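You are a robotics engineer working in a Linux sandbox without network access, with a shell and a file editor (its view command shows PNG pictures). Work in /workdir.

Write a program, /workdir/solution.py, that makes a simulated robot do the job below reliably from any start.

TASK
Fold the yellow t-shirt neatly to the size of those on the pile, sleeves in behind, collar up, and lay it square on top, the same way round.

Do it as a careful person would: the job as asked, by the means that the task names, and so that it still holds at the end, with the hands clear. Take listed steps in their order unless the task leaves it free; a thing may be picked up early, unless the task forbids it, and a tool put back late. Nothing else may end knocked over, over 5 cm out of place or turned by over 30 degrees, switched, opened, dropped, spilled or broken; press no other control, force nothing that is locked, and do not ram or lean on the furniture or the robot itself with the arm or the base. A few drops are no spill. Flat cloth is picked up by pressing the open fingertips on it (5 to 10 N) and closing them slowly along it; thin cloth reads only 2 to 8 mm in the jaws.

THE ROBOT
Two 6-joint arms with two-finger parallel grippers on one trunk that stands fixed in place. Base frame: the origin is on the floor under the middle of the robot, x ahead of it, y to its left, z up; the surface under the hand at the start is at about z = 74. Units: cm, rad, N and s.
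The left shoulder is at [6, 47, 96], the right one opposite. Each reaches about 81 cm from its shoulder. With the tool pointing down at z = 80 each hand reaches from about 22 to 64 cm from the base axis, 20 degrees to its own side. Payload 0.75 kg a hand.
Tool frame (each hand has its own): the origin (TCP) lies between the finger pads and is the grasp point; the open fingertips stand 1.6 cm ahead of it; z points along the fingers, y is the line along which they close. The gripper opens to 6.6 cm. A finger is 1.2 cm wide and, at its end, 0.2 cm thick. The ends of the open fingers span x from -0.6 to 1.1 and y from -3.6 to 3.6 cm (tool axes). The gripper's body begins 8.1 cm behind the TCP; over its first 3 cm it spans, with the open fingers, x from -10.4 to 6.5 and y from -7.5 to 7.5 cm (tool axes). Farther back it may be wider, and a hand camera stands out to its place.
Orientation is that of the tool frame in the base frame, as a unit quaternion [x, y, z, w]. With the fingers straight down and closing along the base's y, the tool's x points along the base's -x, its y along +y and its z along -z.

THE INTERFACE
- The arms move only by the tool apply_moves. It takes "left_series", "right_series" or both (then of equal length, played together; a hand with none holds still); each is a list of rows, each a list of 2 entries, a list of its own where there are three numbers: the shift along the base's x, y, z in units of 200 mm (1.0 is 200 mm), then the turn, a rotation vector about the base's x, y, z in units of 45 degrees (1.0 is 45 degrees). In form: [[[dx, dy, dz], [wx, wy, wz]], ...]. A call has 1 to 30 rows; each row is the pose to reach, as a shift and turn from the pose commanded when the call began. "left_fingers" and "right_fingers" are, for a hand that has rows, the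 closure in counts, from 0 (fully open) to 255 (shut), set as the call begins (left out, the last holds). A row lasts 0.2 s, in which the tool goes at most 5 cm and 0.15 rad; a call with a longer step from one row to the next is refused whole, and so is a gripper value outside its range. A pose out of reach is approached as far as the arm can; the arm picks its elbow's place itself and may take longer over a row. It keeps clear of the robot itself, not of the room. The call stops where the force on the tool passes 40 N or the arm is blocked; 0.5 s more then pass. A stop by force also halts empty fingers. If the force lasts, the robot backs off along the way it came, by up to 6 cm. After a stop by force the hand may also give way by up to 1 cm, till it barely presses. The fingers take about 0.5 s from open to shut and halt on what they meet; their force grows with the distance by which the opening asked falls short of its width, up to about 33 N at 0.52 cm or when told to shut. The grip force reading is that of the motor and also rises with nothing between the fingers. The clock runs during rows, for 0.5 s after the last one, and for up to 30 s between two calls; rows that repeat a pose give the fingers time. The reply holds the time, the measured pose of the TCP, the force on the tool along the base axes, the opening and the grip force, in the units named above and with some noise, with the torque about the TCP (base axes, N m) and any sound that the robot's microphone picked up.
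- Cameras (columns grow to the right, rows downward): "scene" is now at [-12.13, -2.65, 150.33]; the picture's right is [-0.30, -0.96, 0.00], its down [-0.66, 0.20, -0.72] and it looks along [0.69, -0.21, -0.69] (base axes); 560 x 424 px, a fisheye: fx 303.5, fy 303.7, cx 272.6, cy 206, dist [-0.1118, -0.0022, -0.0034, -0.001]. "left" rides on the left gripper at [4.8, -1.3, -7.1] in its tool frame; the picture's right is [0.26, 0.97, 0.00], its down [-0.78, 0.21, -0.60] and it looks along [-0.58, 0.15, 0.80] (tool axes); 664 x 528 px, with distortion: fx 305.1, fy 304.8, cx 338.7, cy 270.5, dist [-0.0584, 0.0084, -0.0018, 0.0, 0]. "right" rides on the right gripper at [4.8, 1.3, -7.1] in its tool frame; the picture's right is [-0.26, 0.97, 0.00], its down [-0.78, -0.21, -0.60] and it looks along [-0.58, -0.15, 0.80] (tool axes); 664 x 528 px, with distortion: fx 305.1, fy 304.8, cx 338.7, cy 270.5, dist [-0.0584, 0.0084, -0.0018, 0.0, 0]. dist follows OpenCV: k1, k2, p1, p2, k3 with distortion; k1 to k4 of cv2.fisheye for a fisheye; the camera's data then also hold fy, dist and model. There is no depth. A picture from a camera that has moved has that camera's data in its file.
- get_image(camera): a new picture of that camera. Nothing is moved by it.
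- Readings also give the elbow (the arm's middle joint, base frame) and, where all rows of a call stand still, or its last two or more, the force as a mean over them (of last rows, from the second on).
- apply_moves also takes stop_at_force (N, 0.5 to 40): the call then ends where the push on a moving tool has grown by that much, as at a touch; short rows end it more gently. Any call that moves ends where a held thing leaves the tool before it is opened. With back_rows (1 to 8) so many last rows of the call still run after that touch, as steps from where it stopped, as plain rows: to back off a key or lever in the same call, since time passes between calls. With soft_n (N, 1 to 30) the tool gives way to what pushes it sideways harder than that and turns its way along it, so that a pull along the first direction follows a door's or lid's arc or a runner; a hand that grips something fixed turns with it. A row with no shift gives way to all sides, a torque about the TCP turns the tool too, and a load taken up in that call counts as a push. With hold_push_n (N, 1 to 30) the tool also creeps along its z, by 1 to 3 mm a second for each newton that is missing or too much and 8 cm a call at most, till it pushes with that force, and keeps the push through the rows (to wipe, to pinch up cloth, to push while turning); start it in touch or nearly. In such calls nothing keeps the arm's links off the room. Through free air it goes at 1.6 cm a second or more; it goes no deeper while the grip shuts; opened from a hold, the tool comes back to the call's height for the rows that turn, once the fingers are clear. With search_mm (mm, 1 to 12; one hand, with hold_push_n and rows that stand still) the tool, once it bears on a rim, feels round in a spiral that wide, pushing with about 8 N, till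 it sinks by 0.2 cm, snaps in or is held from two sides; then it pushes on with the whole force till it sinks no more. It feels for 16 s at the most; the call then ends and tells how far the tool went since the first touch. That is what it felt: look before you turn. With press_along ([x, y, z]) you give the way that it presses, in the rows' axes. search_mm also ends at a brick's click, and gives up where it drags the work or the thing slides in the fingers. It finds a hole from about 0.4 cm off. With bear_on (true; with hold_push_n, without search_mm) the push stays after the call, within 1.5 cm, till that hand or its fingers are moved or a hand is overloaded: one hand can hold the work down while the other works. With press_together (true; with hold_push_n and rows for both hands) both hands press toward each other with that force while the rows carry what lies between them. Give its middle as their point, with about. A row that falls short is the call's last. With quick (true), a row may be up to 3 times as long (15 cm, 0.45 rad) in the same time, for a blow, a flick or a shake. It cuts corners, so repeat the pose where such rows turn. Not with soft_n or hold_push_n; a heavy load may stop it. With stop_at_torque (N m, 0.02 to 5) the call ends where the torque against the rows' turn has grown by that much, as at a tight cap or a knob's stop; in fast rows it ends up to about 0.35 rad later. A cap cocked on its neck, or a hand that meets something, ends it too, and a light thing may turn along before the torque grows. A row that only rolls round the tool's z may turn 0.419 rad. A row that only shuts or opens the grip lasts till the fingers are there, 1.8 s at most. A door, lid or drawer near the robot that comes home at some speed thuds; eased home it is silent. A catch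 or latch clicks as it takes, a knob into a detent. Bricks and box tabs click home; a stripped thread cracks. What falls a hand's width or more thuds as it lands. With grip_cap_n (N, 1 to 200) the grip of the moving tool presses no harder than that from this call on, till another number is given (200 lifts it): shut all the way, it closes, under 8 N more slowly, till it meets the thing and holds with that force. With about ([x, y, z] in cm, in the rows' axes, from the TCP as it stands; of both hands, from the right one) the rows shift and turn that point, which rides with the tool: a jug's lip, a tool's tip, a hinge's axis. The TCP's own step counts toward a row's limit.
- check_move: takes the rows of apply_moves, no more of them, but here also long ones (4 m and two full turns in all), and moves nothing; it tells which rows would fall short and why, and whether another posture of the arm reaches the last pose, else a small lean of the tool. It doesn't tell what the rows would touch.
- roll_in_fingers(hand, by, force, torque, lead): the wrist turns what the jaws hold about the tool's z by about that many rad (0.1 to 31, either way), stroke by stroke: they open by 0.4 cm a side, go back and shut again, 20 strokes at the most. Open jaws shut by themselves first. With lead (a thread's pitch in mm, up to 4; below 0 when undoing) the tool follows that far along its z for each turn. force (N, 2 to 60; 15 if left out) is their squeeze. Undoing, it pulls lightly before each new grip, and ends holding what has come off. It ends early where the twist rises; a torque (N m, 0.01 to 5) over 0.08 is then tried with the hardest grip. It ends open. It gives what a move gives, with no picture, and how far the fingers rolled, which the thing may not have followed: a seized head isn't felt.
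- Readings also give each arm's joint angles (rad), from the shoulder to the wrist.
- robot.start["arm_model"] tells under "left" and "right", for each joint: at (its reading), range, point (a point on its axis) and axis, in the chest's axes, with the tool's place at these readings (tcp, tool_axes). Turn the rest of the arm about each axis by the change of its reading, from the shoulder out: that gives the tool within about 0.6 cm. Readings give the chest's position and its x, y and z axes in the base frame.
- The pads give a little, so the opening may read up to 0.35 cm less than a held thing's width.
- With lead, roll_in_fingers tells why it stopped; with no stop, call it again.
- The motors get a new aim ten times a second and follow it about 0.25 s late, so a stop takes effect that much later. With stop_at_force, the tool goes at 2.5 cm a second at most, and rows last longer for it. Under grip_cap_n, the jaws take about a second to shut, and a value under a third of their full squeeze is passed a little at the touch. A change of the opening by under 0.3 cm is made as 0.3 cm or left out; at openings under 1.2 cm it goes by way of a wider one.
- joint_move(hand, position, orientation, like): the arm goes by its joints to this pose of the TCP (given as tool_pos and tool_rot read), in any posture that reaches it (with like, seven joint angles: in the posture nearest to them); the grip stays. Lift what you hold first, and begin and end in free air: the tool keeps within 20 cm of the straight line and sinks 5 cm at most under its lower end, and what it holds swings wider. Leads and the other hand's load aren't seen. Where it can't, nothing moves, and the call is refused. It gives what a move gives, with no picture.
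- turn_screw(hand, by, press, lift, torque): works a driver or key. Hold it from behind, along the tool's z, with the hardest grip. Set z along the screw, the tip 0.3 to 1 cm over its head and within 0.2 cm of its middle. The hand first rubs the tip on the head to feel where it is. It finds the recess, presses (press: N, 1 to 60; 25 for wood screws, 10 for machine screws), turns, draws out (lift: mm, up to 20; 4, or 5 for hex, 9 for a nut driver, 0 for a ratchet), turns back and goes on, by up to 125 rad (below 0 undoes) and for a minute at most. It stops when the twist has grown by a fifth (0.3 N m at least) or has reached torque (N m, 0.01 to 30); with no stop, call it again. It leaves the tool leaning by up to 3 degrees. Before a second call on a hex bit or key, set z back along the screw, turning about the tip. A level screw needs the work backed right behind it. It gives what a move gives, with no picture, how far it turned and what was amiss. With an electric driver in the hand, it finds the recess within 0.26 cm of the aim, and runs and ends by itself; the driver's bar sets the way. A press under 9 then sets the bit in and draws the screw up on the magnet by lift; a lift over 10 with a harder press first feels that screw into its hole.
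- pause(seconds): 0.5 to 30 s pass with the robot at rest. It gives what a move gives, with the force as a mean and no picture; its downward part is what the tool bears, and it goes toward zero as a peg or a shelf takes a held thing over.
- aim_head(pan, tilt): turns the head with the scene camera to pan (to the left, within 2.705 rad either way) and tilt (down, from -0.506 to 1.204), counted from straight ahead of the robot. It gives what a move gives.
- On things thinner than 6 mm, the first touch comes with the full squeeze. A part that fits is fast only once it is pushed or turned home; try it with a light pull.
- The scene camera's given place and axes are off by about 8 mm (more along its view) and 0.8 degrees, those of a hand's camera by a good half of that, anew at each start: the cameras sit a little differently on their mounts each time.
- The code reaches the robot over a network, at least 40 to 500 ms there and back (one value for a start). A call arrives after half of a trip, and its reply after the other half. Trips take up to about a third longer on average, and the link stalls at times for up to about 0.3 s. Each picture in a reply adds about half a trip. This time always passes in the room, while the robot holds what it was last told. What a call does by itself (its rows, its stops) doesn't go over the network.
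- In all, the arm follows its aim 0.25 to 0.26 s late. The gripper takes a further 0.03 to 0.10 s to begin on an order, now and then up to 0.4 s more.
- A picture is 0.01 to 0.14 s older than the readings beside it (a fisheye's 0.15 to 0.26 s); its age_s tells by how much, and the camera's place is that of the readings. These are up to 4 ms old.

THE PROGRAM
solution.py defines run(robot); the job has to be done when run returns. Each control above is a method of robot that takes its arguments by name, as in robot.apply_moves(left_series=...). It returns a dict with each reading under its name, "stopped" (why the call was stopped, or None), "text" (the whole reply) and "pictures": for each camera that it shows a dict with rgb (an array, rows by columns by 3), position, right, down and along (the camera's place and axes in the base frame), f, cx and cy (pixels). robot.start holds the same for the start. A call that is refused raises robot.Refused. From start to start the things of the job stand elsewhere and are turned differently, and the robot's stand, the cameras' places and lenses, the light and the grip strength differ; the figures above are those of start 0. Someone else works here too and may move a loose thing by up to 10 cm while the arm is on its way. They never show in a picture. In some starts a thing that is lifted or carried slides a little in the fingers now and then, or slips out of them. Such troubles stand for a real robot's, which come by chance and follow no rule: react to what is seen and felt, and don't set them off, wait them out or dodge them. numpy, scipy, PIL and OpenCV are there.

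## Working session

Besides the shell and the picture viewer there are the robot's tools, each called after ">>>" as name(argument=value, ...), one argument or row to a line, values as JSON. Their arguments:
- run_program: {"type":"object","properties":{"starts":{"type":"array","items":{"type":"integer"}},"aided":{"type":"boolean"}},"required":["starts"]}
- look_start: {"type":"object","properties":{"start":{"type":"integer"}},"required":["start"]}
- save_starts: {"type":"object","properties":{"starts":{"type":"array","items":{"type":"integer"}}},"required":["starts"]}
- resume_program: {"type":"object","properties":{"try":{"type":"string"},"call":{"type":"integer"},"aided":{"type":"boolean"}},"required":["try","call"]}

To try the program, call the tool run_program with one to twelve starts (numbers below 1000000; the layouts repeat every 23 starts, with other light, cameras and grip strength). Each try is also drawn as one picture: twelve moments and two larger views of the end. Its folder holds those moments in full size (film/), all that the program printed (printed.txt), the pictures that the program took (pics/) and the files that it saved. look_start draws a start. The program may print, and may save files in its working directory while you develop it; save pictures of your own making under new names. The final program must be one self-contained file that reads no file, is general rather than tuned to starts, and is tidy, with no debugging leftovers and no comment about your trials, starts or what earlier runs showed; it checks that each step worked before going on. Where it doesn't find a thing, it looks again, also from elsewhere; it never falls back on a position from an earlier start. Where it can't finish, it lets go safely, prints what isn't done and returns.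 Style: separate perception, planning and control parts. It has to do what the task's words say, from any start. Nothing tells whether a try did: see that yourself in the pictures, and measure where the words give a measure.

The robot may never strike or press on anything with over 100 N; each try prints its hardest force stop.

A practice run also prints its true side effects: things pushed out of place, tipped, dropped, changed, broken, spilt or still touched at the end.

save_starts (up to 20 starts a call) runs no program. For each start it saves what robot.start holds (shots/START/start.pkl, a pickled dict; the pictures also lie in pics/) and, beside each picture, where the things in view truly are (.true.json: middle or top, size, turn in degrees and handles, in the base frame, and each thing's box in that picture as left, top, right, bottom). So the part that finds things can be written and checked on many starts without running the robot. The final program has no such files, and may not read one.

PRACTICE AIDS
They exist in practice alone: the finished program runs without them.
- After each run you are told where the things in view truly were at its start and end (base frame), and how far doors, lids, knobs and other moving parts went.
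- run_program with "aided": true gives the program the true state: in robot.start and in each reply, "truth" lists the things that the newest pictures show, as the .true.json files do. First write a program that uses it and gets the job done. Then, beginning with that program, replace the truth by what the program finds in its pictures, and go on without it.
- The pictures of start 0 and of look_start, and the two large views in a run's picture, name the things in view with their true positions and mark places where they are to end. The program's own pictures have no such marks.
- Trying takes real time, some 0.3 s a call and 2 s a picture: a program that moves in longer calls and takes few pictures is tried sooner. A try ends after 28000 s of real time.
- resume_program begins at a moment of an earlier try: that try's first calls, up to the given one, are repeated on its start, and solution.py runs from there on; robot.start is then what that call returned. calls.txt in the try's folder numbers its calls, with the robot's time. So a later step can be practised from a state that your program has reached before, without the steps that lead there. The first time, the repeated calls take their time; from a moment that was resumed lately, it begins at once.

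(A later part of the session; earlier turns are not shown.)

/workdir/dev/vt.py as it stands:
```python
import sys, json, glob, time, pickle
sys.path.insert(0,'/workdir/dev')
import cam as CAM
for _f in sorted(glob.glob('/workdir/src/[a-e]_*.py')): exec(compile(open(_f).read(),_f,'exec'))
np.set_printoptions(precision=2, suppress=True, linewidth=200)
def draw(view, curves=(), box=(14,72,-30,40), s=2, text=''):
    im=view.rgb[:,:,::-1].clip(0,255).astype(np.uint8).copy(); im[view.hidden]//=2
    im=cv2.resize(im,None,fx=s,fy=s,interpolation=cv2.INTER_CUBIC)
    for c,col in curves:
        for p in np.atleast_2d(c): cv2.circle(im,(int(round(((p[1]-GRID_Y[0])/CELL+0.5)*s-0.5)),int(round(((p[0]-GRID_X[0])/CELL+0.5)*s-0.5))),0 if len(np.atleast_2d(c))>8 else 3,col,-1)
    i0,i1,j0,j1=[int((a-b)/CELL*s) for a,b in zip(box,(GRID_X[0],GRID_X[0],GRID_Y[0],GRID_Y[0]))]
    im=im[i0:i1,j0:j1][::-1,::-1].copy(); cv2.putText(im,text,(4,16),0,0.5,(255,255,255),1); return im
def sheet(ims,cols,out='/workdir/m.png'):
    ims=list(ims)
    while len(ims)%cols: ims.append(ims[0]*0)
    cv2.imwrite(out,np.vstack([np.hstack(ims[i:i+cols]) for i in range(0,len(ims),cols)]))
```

```bash
cd /workdir; ls runs/038_start11 runs/038_start11/pics | head -60; cat runs/038_start11/log.txt; cat dev/mont.py; cat dev/cu.py; cat dev/sv.py
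```

```text
runs/038_start11:
calls.txt
corr.npy
film
film.png
log.txt
pics
printed.txt
solution.py

runs/038_start11/pics:
052_left.json
052_left.png
053_scene.json
053_scene.png
055_left.json
055_left.png
056_scene.json
056_scene.png
058_left.json
058_left.png
059_scene.json
059_scene.png
061_left.json
061_left.png
062_scene.json
062_scene.png
[0 c1] held l [63.4  5.5 75.7] e[0. 0. 0.] y-140 l35 w0.28 | r [ 43.2 -11.6  75.9] e[0. 0. 0.] y40 l0 w0.25 [ 42.  -12.2  75.8  64.1   6.7  76.4]
[66 c3] open l [63.5  5.5 75.7] e[ 0.1 -0.   0. ] y-140 l35 w2.79 | r [ 43.2 -11.8  75.8] e[-0.  -0.1 -0.1] y40 l0 w2.76 [ 43.1 -12.4  76.9  63.7   7.8  75.4]
[67 c5] slid l [64.9  3.9 75.3] e[-0.1  0.3 -0.8] y-140 l42 w2.76 | r [ 44.5 -13.7  75.7] e[-0.3 -0.2 -0.8] y39 l1 w2.76 [ 43.5 -13.1  76.8  65.5   6.   74.5]
[69 c7] up l [65.5  2.8 81.1] e[-0.2 -0.1 -1.6] y-140 l45 w2.79 | r [ 45.4 -14.3  82.2] e[-0.   0.  -0.7] y40 l1 w2.76 [ 43.7 -13.3  76.8  65.6   4.9  80.5]
import sys, cv2, numpy as np, glob, os
def mont(files, out, cols=3, w=560):
    ims=[]
    for f in files:
        im=cv2.imread(f); h=int(w*0.795)
        s=min(w/im.shape[1],h/im.shape[0]); im=cv2.resize(im,None,fx=s,fy=s,interpolation=cv2.INTER_AREA)
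        c=np.zeros((h,w,3),np.uint8); c[:im.shape[0],:im.shape[1]]=im
        cv2.putText(c,os.path.basename(f)[:-4],(5,18),0,0.6,(0,0,255),2); ims.append(c)
    while len(ims)%cols: ims.append(np.zeros_like(ims[0]))
    cv2.imwrite(out,np.vstack([np.hstack(ims[i:i+cols]) for i in range(0,len(ims),cols)]))
if __name__=='__main__':
    mont(sys.argv[3:], '/workdir/m.png', int(sys.argv[1]), int(sys.argv[2]))
"""cu.py run : rectified hand-camera close-ups with the true top slab's outline"""
from vt import *
import os
def pinhole(pic,place,axes,P):
    x,y,z=np.moveaxis((P-place)@axes.T,-1,0); x,y=x/z,y/z
    k1,k2,p1,p2,k3=pic['dist']; r2=x*x+y*y; g=1+k1*r2+k2*r2**2+k3*r2**3
    xd=x*g+2*p1*x*y+p2*(r2+2*x*x); yd=y*g+p1*(r2+2*y*y)+2*p2*x*y
    return np.stack([pic['f']*xd+pic['cx'],pic['fy']*yd+pic['cy']],-1)
def closeup(d,z=79.6,S=8,R=15,name='close'):
    c=pickle.load(open(d+f'/{name}.pkl','rb')); pic=c['pic']
    p0,r0=np.array(c['read'][0]),Rot.from_quat(c['read'][1]); p1,r1=np.array(c['true'][0]),Rot.from_quat(c['true'][1])
    dr=r1*r0.inv(); place=p1+dr.apply(np.array(pic['position'])-p0); axes=dr.apply([pic[k] for k in('right','down','along')])
    s,slabs=c['things']
    top=Frame(slabs[0]['centre'][:2],slabs[0]['yaw']+90) if slabs else Frame(c['pile'][:2],c['pile'][2])
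    u,v=np.meshgrid(np.arange(R,-R,-1/S),np.arange(R,-R,-1/S),indexing='ij')
    P=np.dstack([top.at(u,v),np.full(u.shape,z)])
    px=pinhole(pic,place,axes,P).astype(np.float32)
    im=cv2.remap(pic['rgb'][:,:,::-1].copy(),px[...,0],px[...,1],cv2.INTER_LINEAR)
    im=np.clip(im*(200/np.percentile(im.max(-1),98)),0,255).astype(np.uint8)
    f=lambda q:(int((R-q[1])*S),int((R-q[0])*S))
    cv2.rectangle(im,f((9.95,9)),f((-9.95,-9)),(255,255,255),1)
    cv2.rectangle(im,f((11.45,10.5)),f((-11.45,-10.5)),(0,0,255),1)
    if s:
        for q in top.local(np.array(s['corners'])[:,:2]): cv2.circle(im,f(q),3,(255,0,0),-1)
        for q in top.local(np.array(s['own_corners'])[:,:2]): cv2.circle(im,f(q),3,(0,255,0),-1)
        cv2.circle(im,f(top.local(s['neck'][:2])),3,(255,0,255),-1)
    cv2.putText(im,d.split('start')[1],(4,16),0,0.6,(255,255,255),1)
    return im
if __name__=='__main__':
    ds=sorted(glob.glob(f'/workdir/runs/{sys.argv[1]}_start*'),key=lambda d:int(d.split('start')[1]))
    sheet([closeup(d,name=n) for d in ds for n in (sys.argv[2:] or ['close']) if os.path.exists(d+f'/{n}.pkl')],6)
"""sv.py run cols stage... : views (in the shirt's frame) at the first look that plans a stage: 1 first side, 2 second side, 3 half fold, 4 packet"""
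from st import *
def looks(d):
    """stage -> list of (call, frame)"""
    L=stage_pics(d); out={}; laid=0; flipped=None
    for c,kind,l in L:
        if kind=='laid': laid+=1
        if kind=='collar' and flipped is None: flipped=laid
        m=re.search(r'\((-?[\d.]+),(-?[\d.]+),(-?\d+)\)',l)
        if flipped is not None and m and kind in('collar','shirt','pile'):
            st=laid-flipped+1; f=Frame((float(m[1]),float(m[2])),float(m[3]))
            if (st,kind) in((1,'collar'),(2,'shirt'),(3,'collar')): out.setdefault(st,[]).append((c,f))
            if kind=='pile': pile=f
        if kind=='outline': out[4]=[(c,pile)]
    return out
def framed(view,f,box,S=7,text='',lines=()):
    u,v=np.meshgrid(np.arange(box[1],box[0],-1/S),np.arange(box[3],box[2],-1/S),indexing='ij')
    im=view.camera.colours(view.camera.pixel(np.dstack([f.at(u,v),np.full(u.shape,view.z)])))[:,:,::-1]
    im=np.clip(im*(215/np.percentile(im.max(-1),98)),0,255).astype(np.uint8).copy()
    for q in lines: cv2.circle(im,(int((box[3]-q[1])*S),int((box[1]-q[0])*S)),0,(255,255,255),-1)
    cv2.putText(im,text,(4,16),0,0.5,(255,255,255),1); return im
FB={1:(-43,4,-26,26),2:(-43,4,-26,14),3:(-43,4,-14,14),4:(-15,15,-15,15)}
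if __name__=='__main__':
    run,cols=sys.argv[1],int(sys.argv[2]); k=int(sys.argv[3]); S=float(sys.argv[4]) if len(sys.argv)>4 else 7; ims=[]
    for r in run.split(','):
      for d in dirs(r):
        lk=looks(d).get(k)
        if not lk: continue
        c,f=lk[0]; view=view_of(d,pic_at(d,c),TABLE+{1:.4,2:.6,3:1,4:5}[k])
        lines=[(u,s*9) for u in np.arange(-40,3) for s in(1,-1)] if k<4 else [(u,s*9) for u in np.arange(-10,11) for s in(1,-1)]+[(s*9.95,v) for v in np.arange(-9,10) for s in(1,-1)]
        ims.append(framed(view,f,FB[k],S,d.split('start')[1],lines))
        if k==3:
            us=(-3,-6,-10,-15,-20,-25,-30,-35)
            print(d.split('start')[1].rjust(4),*[np.array([view.edge(f.at(u+np.array([-.3,0,.3])),s*f.v) for u in us]).round(1) for s in(1,-1)],'len',round(view.edge(f.at(-20,np.linspace(-3,3,5)),-f.u)+20,1))
    sheet(ims,cols)
```

```bash
cd /workdir; python dev/mont.py 4 480 runs/038_start11/pics/*_left.png runs/038_start11/pics/*_scene.png
```

```text
(no output)
```

View /workdir/m.png

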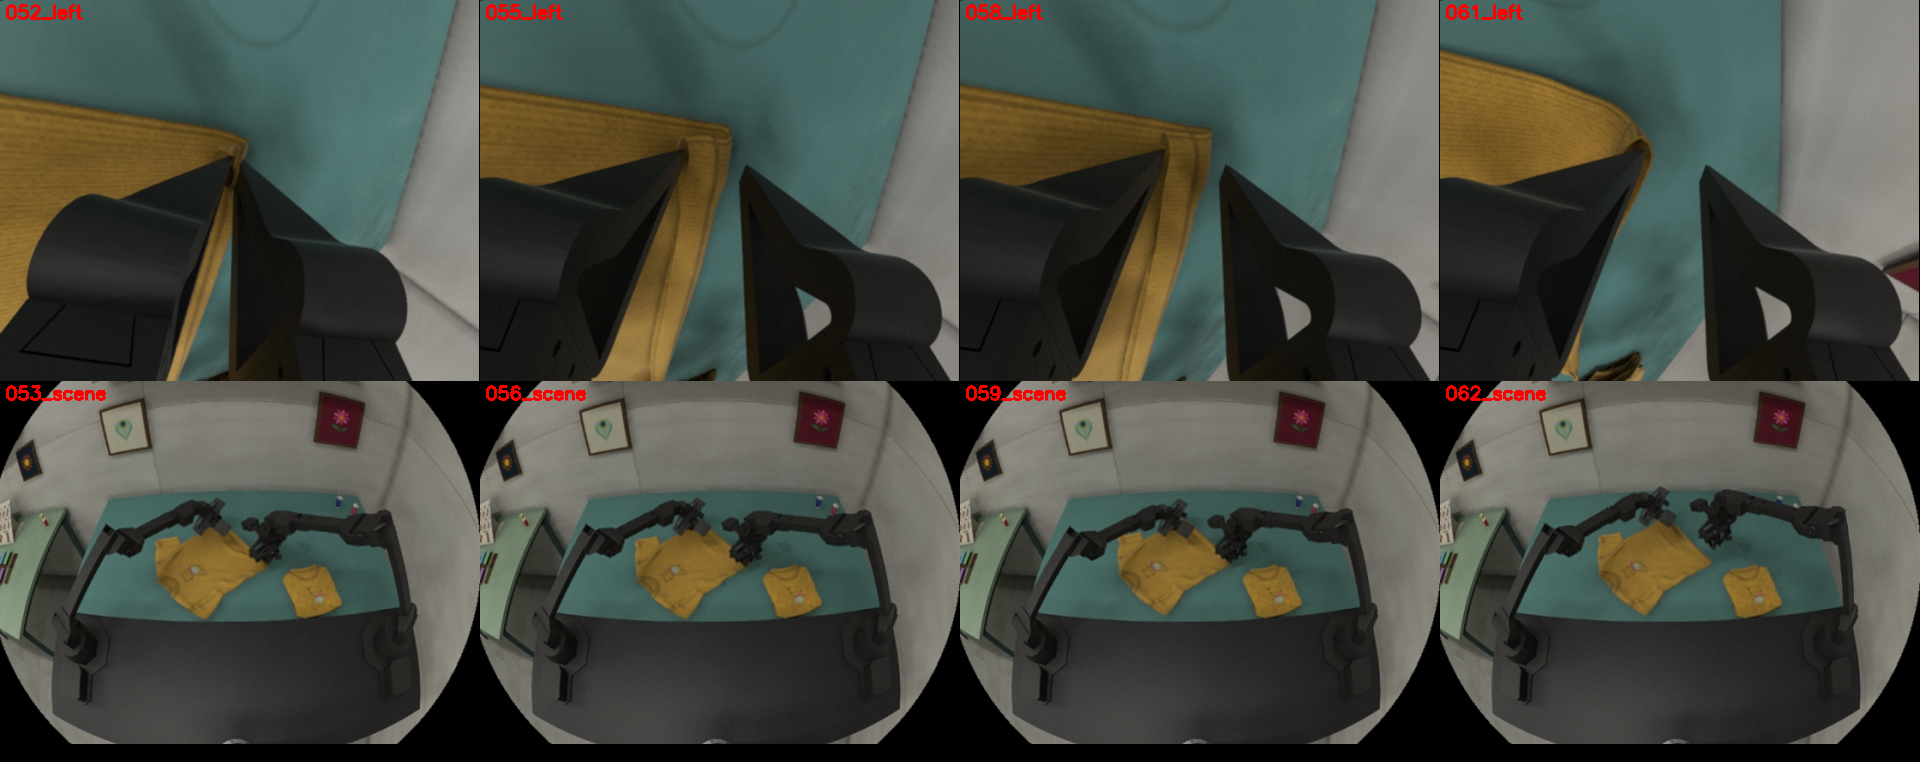

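```bash
cd /workdir/dev; python sv.py 037 6 1 6; cp ../m.png ../m1.png; python cu.py 037 before; grep -h -E "before|END" ../runs/037_start*/log.txt | cut -c1-200
```

```text
[214 c100] before neck [8.3 1.5] centre [-0.8 -0.1] corners [ 6.4 10.4 -9.4  7.1 -8.  -7.2  7.2 -9.2] hem [ 7.5  1.1  7.3 -4.5] top 82.3
[273 c130] END neck [8.6 1.2] centre [-0.6 -0.5] corners [ 6.3 10.  -9.3  6.8 -7.8 -7.7  8.3 -8.3] top 82.3
[235 c138] before neck [ 9.4 -1.8] centre [-0.9 -0.9] corners [  8.2   8.6  -9.2   7.6  -9.7  -7.6   8.  -10.4] hem [ 6.   2.5  3.6 -5.8] top 81.8
[321 c189] END neck [9.9 0. ] centre [-0.8 -0.5] corners [  7.7   9.6  -9.6   7.7  -9.   -7.5   8.1 -10.4] top 82.8
[182 c100] before neck [8.4 1.4] centre [-1.  0.] corners [  6.5  10.3 -10.4   6.4  -9.3  -6.9   7.6  -8.8] hem [ 6.1  2.3  5.  -3.3] top 81.8
[230 c129] END neck [8.7 0.6] centre [-0.9 -0.2] corners [ 6.3  9.5 -9.9  6.3 -9.4 -7.   8.2 -9. ] top 81.7
[173 c100] before neck [8.8 3. ] centre [-2.   0.9] corners [  5.6  12.7 -10.8   9.9 -10.   -8.2   8.6  -7.7] hem [ 5.   4.1  3.3 -6.1] top 81.7
[206 c120] END neck [9.7 0.8] centre [-1.4 -1.3] corners [-10.2   7.7 -10.2 -10.4   9.  -10.    6.7   9.5] top 81.4
[184 c108] before neck [ 8.6 -0.1] centre [0.1 0. ] corners [  8.2   8.4  -8.5   7.2  -7.5  -7.9   8.2 -10.3] hem [ 8.1  6.1  8.2 -6.9] top 82.1
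[219 c131] END neck [ 8.6 -0.7] centre [ 0.1 -0.5] corners [ -8.8   6.9  -7.5  -8.2   8.1 -10.7   8.4   7.6] top 81.9
[180 c98] before neck [ 9.5 -0.6] centre [-0.  -0.3] corners [  8.5   8.2  -7.9   6.6  -8.1  -5.8   5.1 -11.4] hem [  8.    3.8   5.3 -10.6] top 82.9
[217 c121] END neck [ 9.6 -0.9] centre [-0.  -0.5] corners [ 8.6  8.1 -7.9  6.4 -7.4 -6.7  8.9 -8. ] top 82.9
[195 c113] before neck [7.9 0.5] centre [-0.7 -0.7] corners [  6.6   9.1  -9.6   7.   -7.5  -8.4   7.5 -10.2] hem [ 7.6  1.3  8.1 -8.9] top 82.1
[232 c136] END neck [ 8.  -0.1] centre [-0.7 -1.2] corners [  6.5   8.7  -9.5   6.7  -7.7  -8.8   7.4 -10.9] top 82.0
[171 c101] before neck [9.4 1.3] centre [0.4 0.7] corners [ 8.7  8.1 -8.1  7.6 -7.8 -6.9  9.2 -6.4] hem [ 9.8  4.8  9.4 -4.3] top 82.1
[207 c125] END neck [9.3 0.7] centre [0.4 0.3] corners [ 8.8  7.6 -8.1  7.3 -8.  -7.2  9.1 -7. ] top 82.1
[190 c90] before neck [9.2 2.1] centre [-0.7  0.7] corners [ 7.  10.5 -9.8  7.2 -9.5 -7.6  8.6 -7.2] hem [ 6.3  5.2  5.8 -6. ] top 81.8
[230 c110] END neck [9.8 0.7] centre [-0.2 -0. ] corners [-9.4  6.4 -8.9 -8.3  9.  -8.3  7.5  9.4] top 82.0
[160 c89] before neck [9.1 0. ] centre [0.8 0.4] corners [ 8.9  8.2 -7.2  7.2 -7.4 -7.1 10.1 -7.3] hem [ 9.4  4.  10.1 -6.7] top 82.6
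[183 c103] END neck [ 9.1 -0.5] centre [ 1. -0.] corners [ 9.2  7.5 -7.   6.9 -7.4 -7.3  9.9 -7.9] top 82.6
[188 c97] before neck [9.8 0.3] centre [-1.   0.5] corners [ 6.3 11.1 -9.9  7.4 -9.4 -7.8 10.2 -7. ] hem [ 5.5  4.4  5.4 -5.8] top 81.4
[226 c118] END neck [ 9.3 -1.3] centre [-1.6 -0.4] corners [-10.    7.1 -10.6  -8.1   9.2  -8.5   6.2   9.6] top 81.3
```

View /workdir/m1.png

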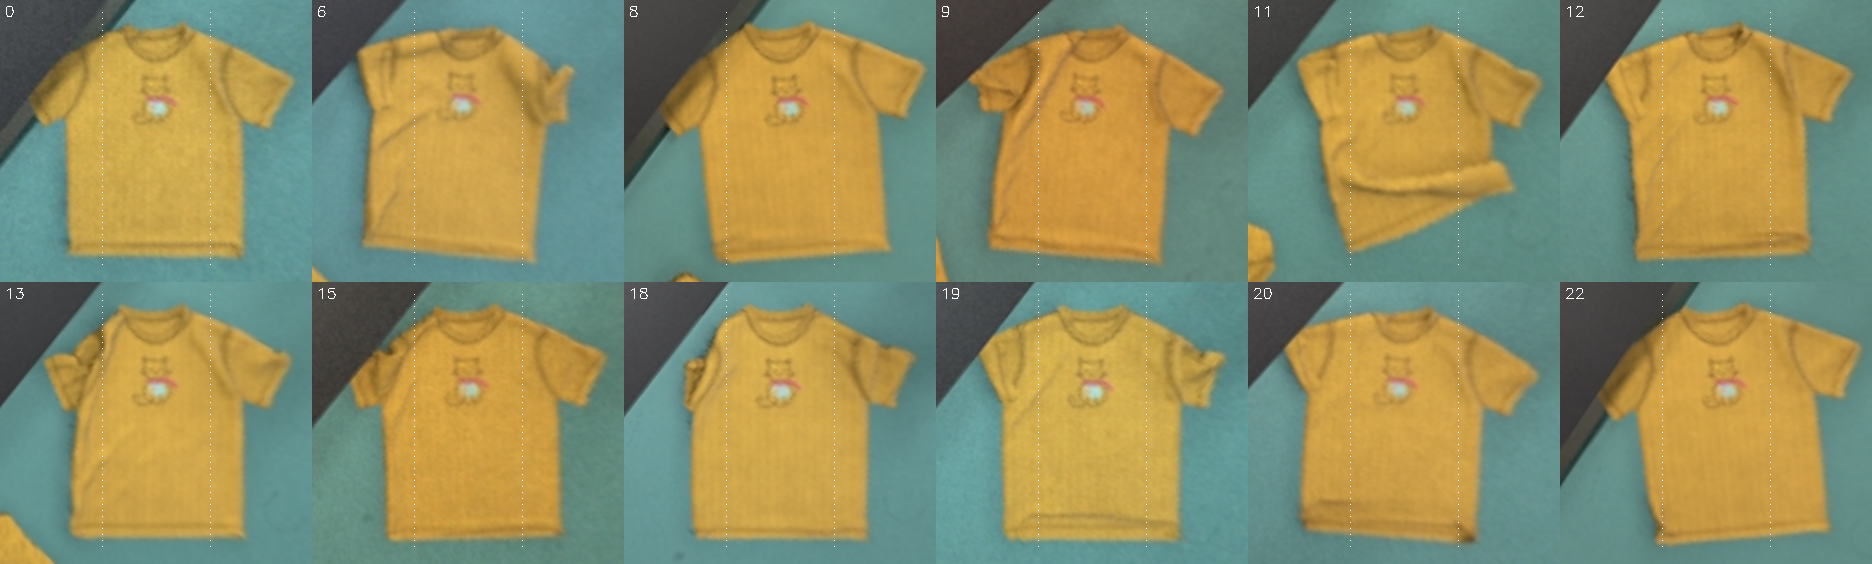

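View /workdir/m.png

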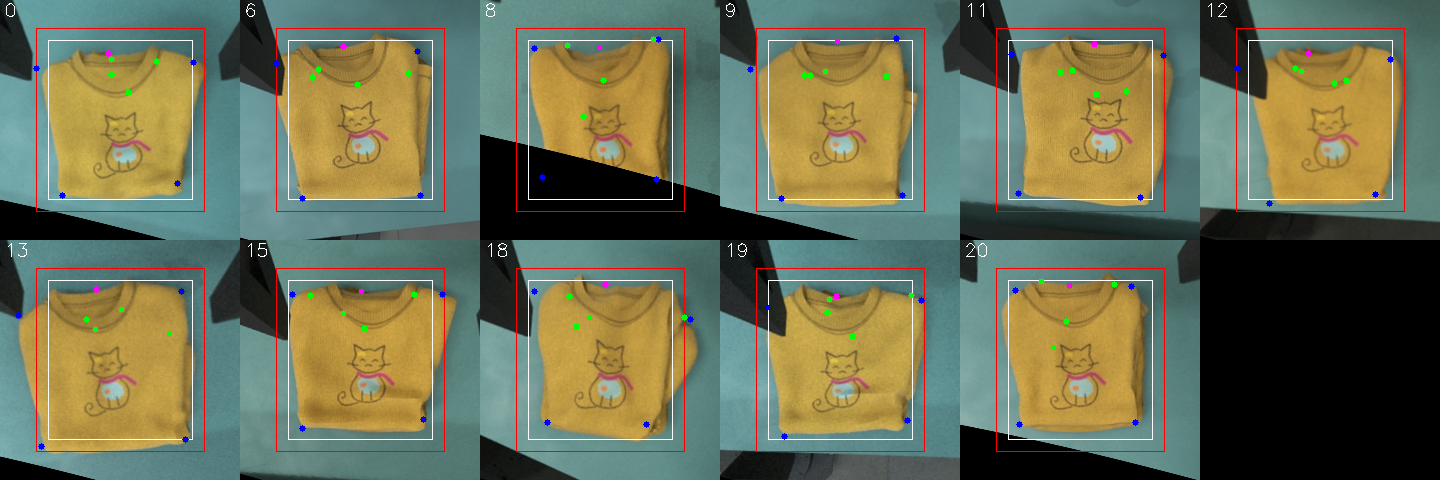

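```bash
cd /workdir/dev; cat dry.py; cat vt.py | head -40; cat st.py | head -40; cat t9.py; cat watch.py
```

```text
"""dry run of all motions on an ideal robot; reports stretch, roll, joint limits, hand distances, time"""
import os; exec(open("vt.py").read())
C=pickle.load(open('calib.pkl','rb'))
class Fake:
    def __init__(s,st):
        s.start=st; s.r={k:v for k,v in st.items() if k!='pictures'}; s.r['stopped']=None; s.arms={h:Arm(h,st) for h in HANDS}; s.t=0; s.worst={}
        s.lim={h:np.array(st['arm_model'][h]['range'])[s.arms[h].joints] for h in HANDS}
    def apply_moves(s,**k):
        n=0
        for h in HANDS:
            rows=k.get(h+'_series')
            if h+'_fingers' in k: s.r[h+'_gripper_width']=0.6 if k[h+'_fingers']==255 else 5
            if not rows: continue
            assert len(rows)<=30; n=len(rows)
            p0=np.array(s.r[h+'_tool_pos']); r0=Rot.from_quat(s.r[h+'_tool_rot']); a=s.arms[h]; pp,pr=p0,r0
            for d,w in rows:
                p=p0+20*np.array(d); r=Rot.from_rotvec(np.array(w)*np.pi/4)*r0
                assert np.linalg.norm(p-pp)<=5 and (r*pr.inv()).magnitude()<=.15; pp,pr=p,r
                pose=Pose.of_tool(p,r); a.angles=a.inverse(pose,a.angles)
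                m=np.degrees(np.minimum(a.angles-s.lim[h][:,0],s.lim[h][:,1]-a.angles))
                for key,val in ((h[0]+'joint',(round(m.min()),int(m.argmin()))),(h[0]+'mount',(round(mount_clearance(pose),1),)),(h[0]+'reach',(round(60-a.stretch(pose),1),)),(h[0]+'lean',(-round(np.hypot(*pose.lean)),)),(h[0]+'q5',(round(abs(np.degrees(a.angles[4]))),))):
                    s.worst[key]=min(s.worst.get(key,(99,)),val)
            s.r[h+'_tool_pos']=p; s.r[h+'_tool_rot']=r.as_quat(); q=np.zeros(7); q[a.joints]=a.angles; s.r[h+'_joint angles']=q
        s.t+=0.2*n+0.7; return s.r
    def rep(s,tag):
        print(f'  {tag} t={s.t:.0f} cpu={time.process_time()-s.c:.1f}',' '.join(f'{k}:{",".join(map(str,v))}' for k,v in s.worst.items())); s.worst={}; s.c=time.process_time()
Arm.FRICTION_LAG=np.zeros(6)
exec(open(sys.argv[1]).read().split('#---')[0]); globals().update(variant(int(sys.argv[2])))
for s in map(int,sys.argv[3:]):
    f=Fake(pickle.load(open(f'/workdir/shots/{s}/start.pkl','rb'))); H=Hands(f); f.c=time.process_time(); print(s)
    T=C[s][1]; tp=max(T[1:],key=lambda t:t['centre'][2]); home=Frame(tp['centre'][:2],tp['yaw']+90)
    c=np.array(T[0]['own_corners'])[:,:2]; sh=Frame((c[0]+c[1])/2,bearing(c[1]-c[0])-90).moved(LENGTH)
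    for p in tour_for_calibration(): H.follow([(p,4.5)],opening=0)
    f.rep('calib')
    def fold(tag,yaws,F):
        H.travel({h:Pose([38,SIDE[h]*40,102],y) for h,y in zip(HANDS,yaws)},5); H.hover(F.grips,5); print('    grips',[(x.p[:2].round(1),round(x.yaw),x.lean.round()) for x in F.grips.values()]); H.carry(H.pick_up(F)); H.release(F.outward); f.rep(tag); return F
    hem=lambda: {h:sh.at(-LENGTH,SIDE[h]*13) for h in HANDS}
    if hem()['left'][0]<24: fold('draw',(-90,90),DrawOut(H.arms,sh,hem())); sh=sh.moved(24.6-hem()['left'][0])
    e=fold('flip',(-90,90),TurnOver(H.arms,sh,hem(),home)).last.moved(-35.5,0,180)
    fold('A',(-45,135),FirstSide(H.arms,e,e.moved(-38.3,14.3)))
    P=Frame(*eval(os.environ.get('P','(38,-18),-5')))
    s2=Frame((61.3,18.4),14)
    fold('B',(15,165),SecondSide(H.arms,s2,s2.moved(-38.3,-15),8))
    fold('half',(11,11),OntoPile(H.arms,Frame((62.5,17),12),14.5,P))
import sys, json, glob, time, pickle
sys.path.insert(0,'/workdir/dev')
import cam as CAM
for _f in sorted(glob.glob('/workdir/src/[a-e]_*.py')): exec(compile(open(_f).read(),_f,'exec'))
np.set_printoptions(precision=2, suppress=True, linewidth=200)
def draw(view, curves=(), box=(14,72,-30,40), s=2, text=''):
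    im=view.rgb[:,:,::-1].clip(0,255).astype(np.uint8).copy(); im[view.hidden]//=2
    im=cv2.resize(im,None,fx=s,fy=s,interpolation=cv2.INTER_CUBIC)
    for c,col in curves:
        for p in np.atleast_2d(c): cv2.circle(im,(int(round(((p[1]-GRID_Y[0])/CELL+0.5)*s-0.5)),int(round(((p[0]-GRID_X[0])/CELL+0.5)*s-0.5))),0 if len(np.atleast_2d(c))>8 else 3,col,-1)
    i0,i1,j0,j1=[int((a-b)/CELL*s) for a,b in zip(box,(GRID_X[0],GRID_X[0],GRID_Y[0],GRID_Y[0]))]
    im=im[i0:i1,j0:j1][::-1,::-1].copy(); cv2.putText(im,text,(4,16),0,0.5,(255,255,255),1); return im
def sheet(ims,cols,out='/workdir/m.png'):
    ims=list(ims)
    while len(ims)%cols: ims.append(ims[0]*0)
    cv2.imwrite(out,np.vstack([np.hstack(ims[i:i+cols]) for i in range(0,len(ims),cols)]))
"""st.py run stage cols box scale : top views at the look that precedes a 'shirt' log line (stage index, -1 last)"""
from vt import *
import re,os
def stage_pics(d):
    out=[]
    for l in open(d+'/log.txt'):
        m=re.match(r'\[\d+ c(\d+)\] (\w+)',l)
        if m: out.append((int(m[1]),m[2],l))
    return out
def pic_at(d,c):
    fs=sorted(glob.glob(d+'/pics/*.png'),key=lambda f:int(os.path.basename(f).split('_')[0]))[3:]
    return fs[sum('get_image' in l for l in open(d+'/calls.txt').readlines()[:c])-1]
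def after_lay(d,k):
    """the first look after the k-th carry (1-based)"""
    L=stage_pics(d); idx=[i for i,x in enumerate(L) if x[1]=='laid']
    if len(idx)<k: return None
    nxt=[x for x in L[idx[k-1]:] if x[1] in('shirt','pile','outline','Traceback')]
    return pic_at(d,nxt[0][0]) if nxt else None
def view_of(d,f,z=TABLE+0.4):
    p=CAM.load(f); c=np.load(d+'/corr.npy')
    if int(d.split('/')[-1][:3])<=28: A=np.array([p[k] for k in('right','down','along')]); c=np.r_[A@c[:3],A@c[3:]]
    return TopView(Camera(p,c),z)
def dirs(run): return sorted(glob.glob(f'/workdir/runs/{run}_start*'),key=lambda d:int(d.split('start')[1]))
BOX={1:(16,72,-18,46),2:(16,66,-14,30),3:(16,66,-2,30),4:(18,52,-34,0)}
if __name__=='__main__':
    ims=[]; run,cols,s=sys.argv[1],int(sys.argv[2]),float(sys.argv[3]); ks=list(map(int,sys.argv[4:]))
    for k in ks:
      for d in dirs(run):
        f=after_lay(d,k)
        if f: ims.append(draw(view_of(d,f,TABLE+(4.5 if k==4 else 0.4)),box=BOX[min(ks)],s=s,text=d.split('start')[1]))
    sheet(ims,cols)
from sv import *
num=lambda s:np.array(list(map(float,s.split())))
for r in sys.argv[1:]:
  for d in dirs(r):
    try:
        L=stage_pics(d); lk=looks(d)
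        c,f=lk[3][0]; v3=view_of(d,pic_at(d,c),TABLE+1); s,w=find_strip(v3,[f.heading])
        W=[sum(v3.edge(s.at(u+np.linspace(-1,1,5)),k*s.v) for k in(1,-1)) for u in(-5,-19.5,-34)]
        pk=[l for cc,k,l in L if k=='packet'][0]; g=lambda k:num(re.search(k+r' \[(.*?)\]',pk)[1])
        C=g('corners').reshape(4,2); far=np.sort(C[C[:,0]>0][:,1]); near=np.sort(C[C[:,0]<0][:,1])
        pin=[l for cc,k,l in L if k=='pinch'][-1]; P=[num(x) for x in re.findall(r'[lr] \[(.*?)\]',pin)]; Pl=s.local(np.array(P)[:,:2])
        print(d[-11:],np.round(W,1),'far %.1f near %.1f'%(np.diff(far)[0],np.diff(near)[0]),'neck',g('neck'),'hem',g('hem')[1::2],'pinch',Pl.ravel().round(1),re.findall(r' y(\S+) l(\S+) w(\S+)',pin),'%.0f'%s.heading)
    except Exception as e: print(d[-11:],type(e).__name__)
WATCH = {'on': False, 'cams': ('scene',)}
def watch(hands, tag):
    if not WATCH['on']: return
    for c in WATCH['cams'][::-1]: hands.robot.get_image(camera=c)
    s, _ = true_things(); l, r = hands.arms['left'].pose.p, hands.arms['right'].pose.p
    if not s: return log('watch', tag, 'no truth')
    f = Frame((l + r)[:2] / 2, bearing(l - r) - 90); z = (l + r)[2] / 2
    loc = lambda p: np.r_[f.local(p[:2]), p[2] - z]
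    log('watch', tag, fs(f), 'dz %.1f span %.1f' % (l[2] - r[2], np.linalg.norm(l - r)), 'w', *[a.width for a in hands.arms.values()], 'neck', loc(s['neck']), 'hem', *[loc(p) for p in s['own_corners'][:2]], 'sleeve', *[loc(p) for p in s['own_corners'][2:]])
wrapf(Hands, 'hover', lambda r, self, *a: watch(self, 'hover'))
wrapf(Hands, 'pinch', lambda r, self, *a: watch(self, 'pinched'))
wrapf(Hands, 'pick_up', lambda r, self, *a: watch(self, 'lifted'))
plain_carry = Hands.carry
def carry(self, way):
    if not WATCH['on']: return plain_carry(self, way)
    for k, part in enumerate((way[:1], way[1:3], way[3:4], way[4:])):
        plain_carry(self, part); watch(self, ('hanging', 'over', 'touch', 'down')[k])
Hands.carry = carry
plain_lay = Job.lay_on_pile
def lay_on_pile(self, heading):
    WATCH['on'] = True; plain_lay(self, heading); WATCH['on'] = False
Job.lay_on_pile = lay_on_pile
```

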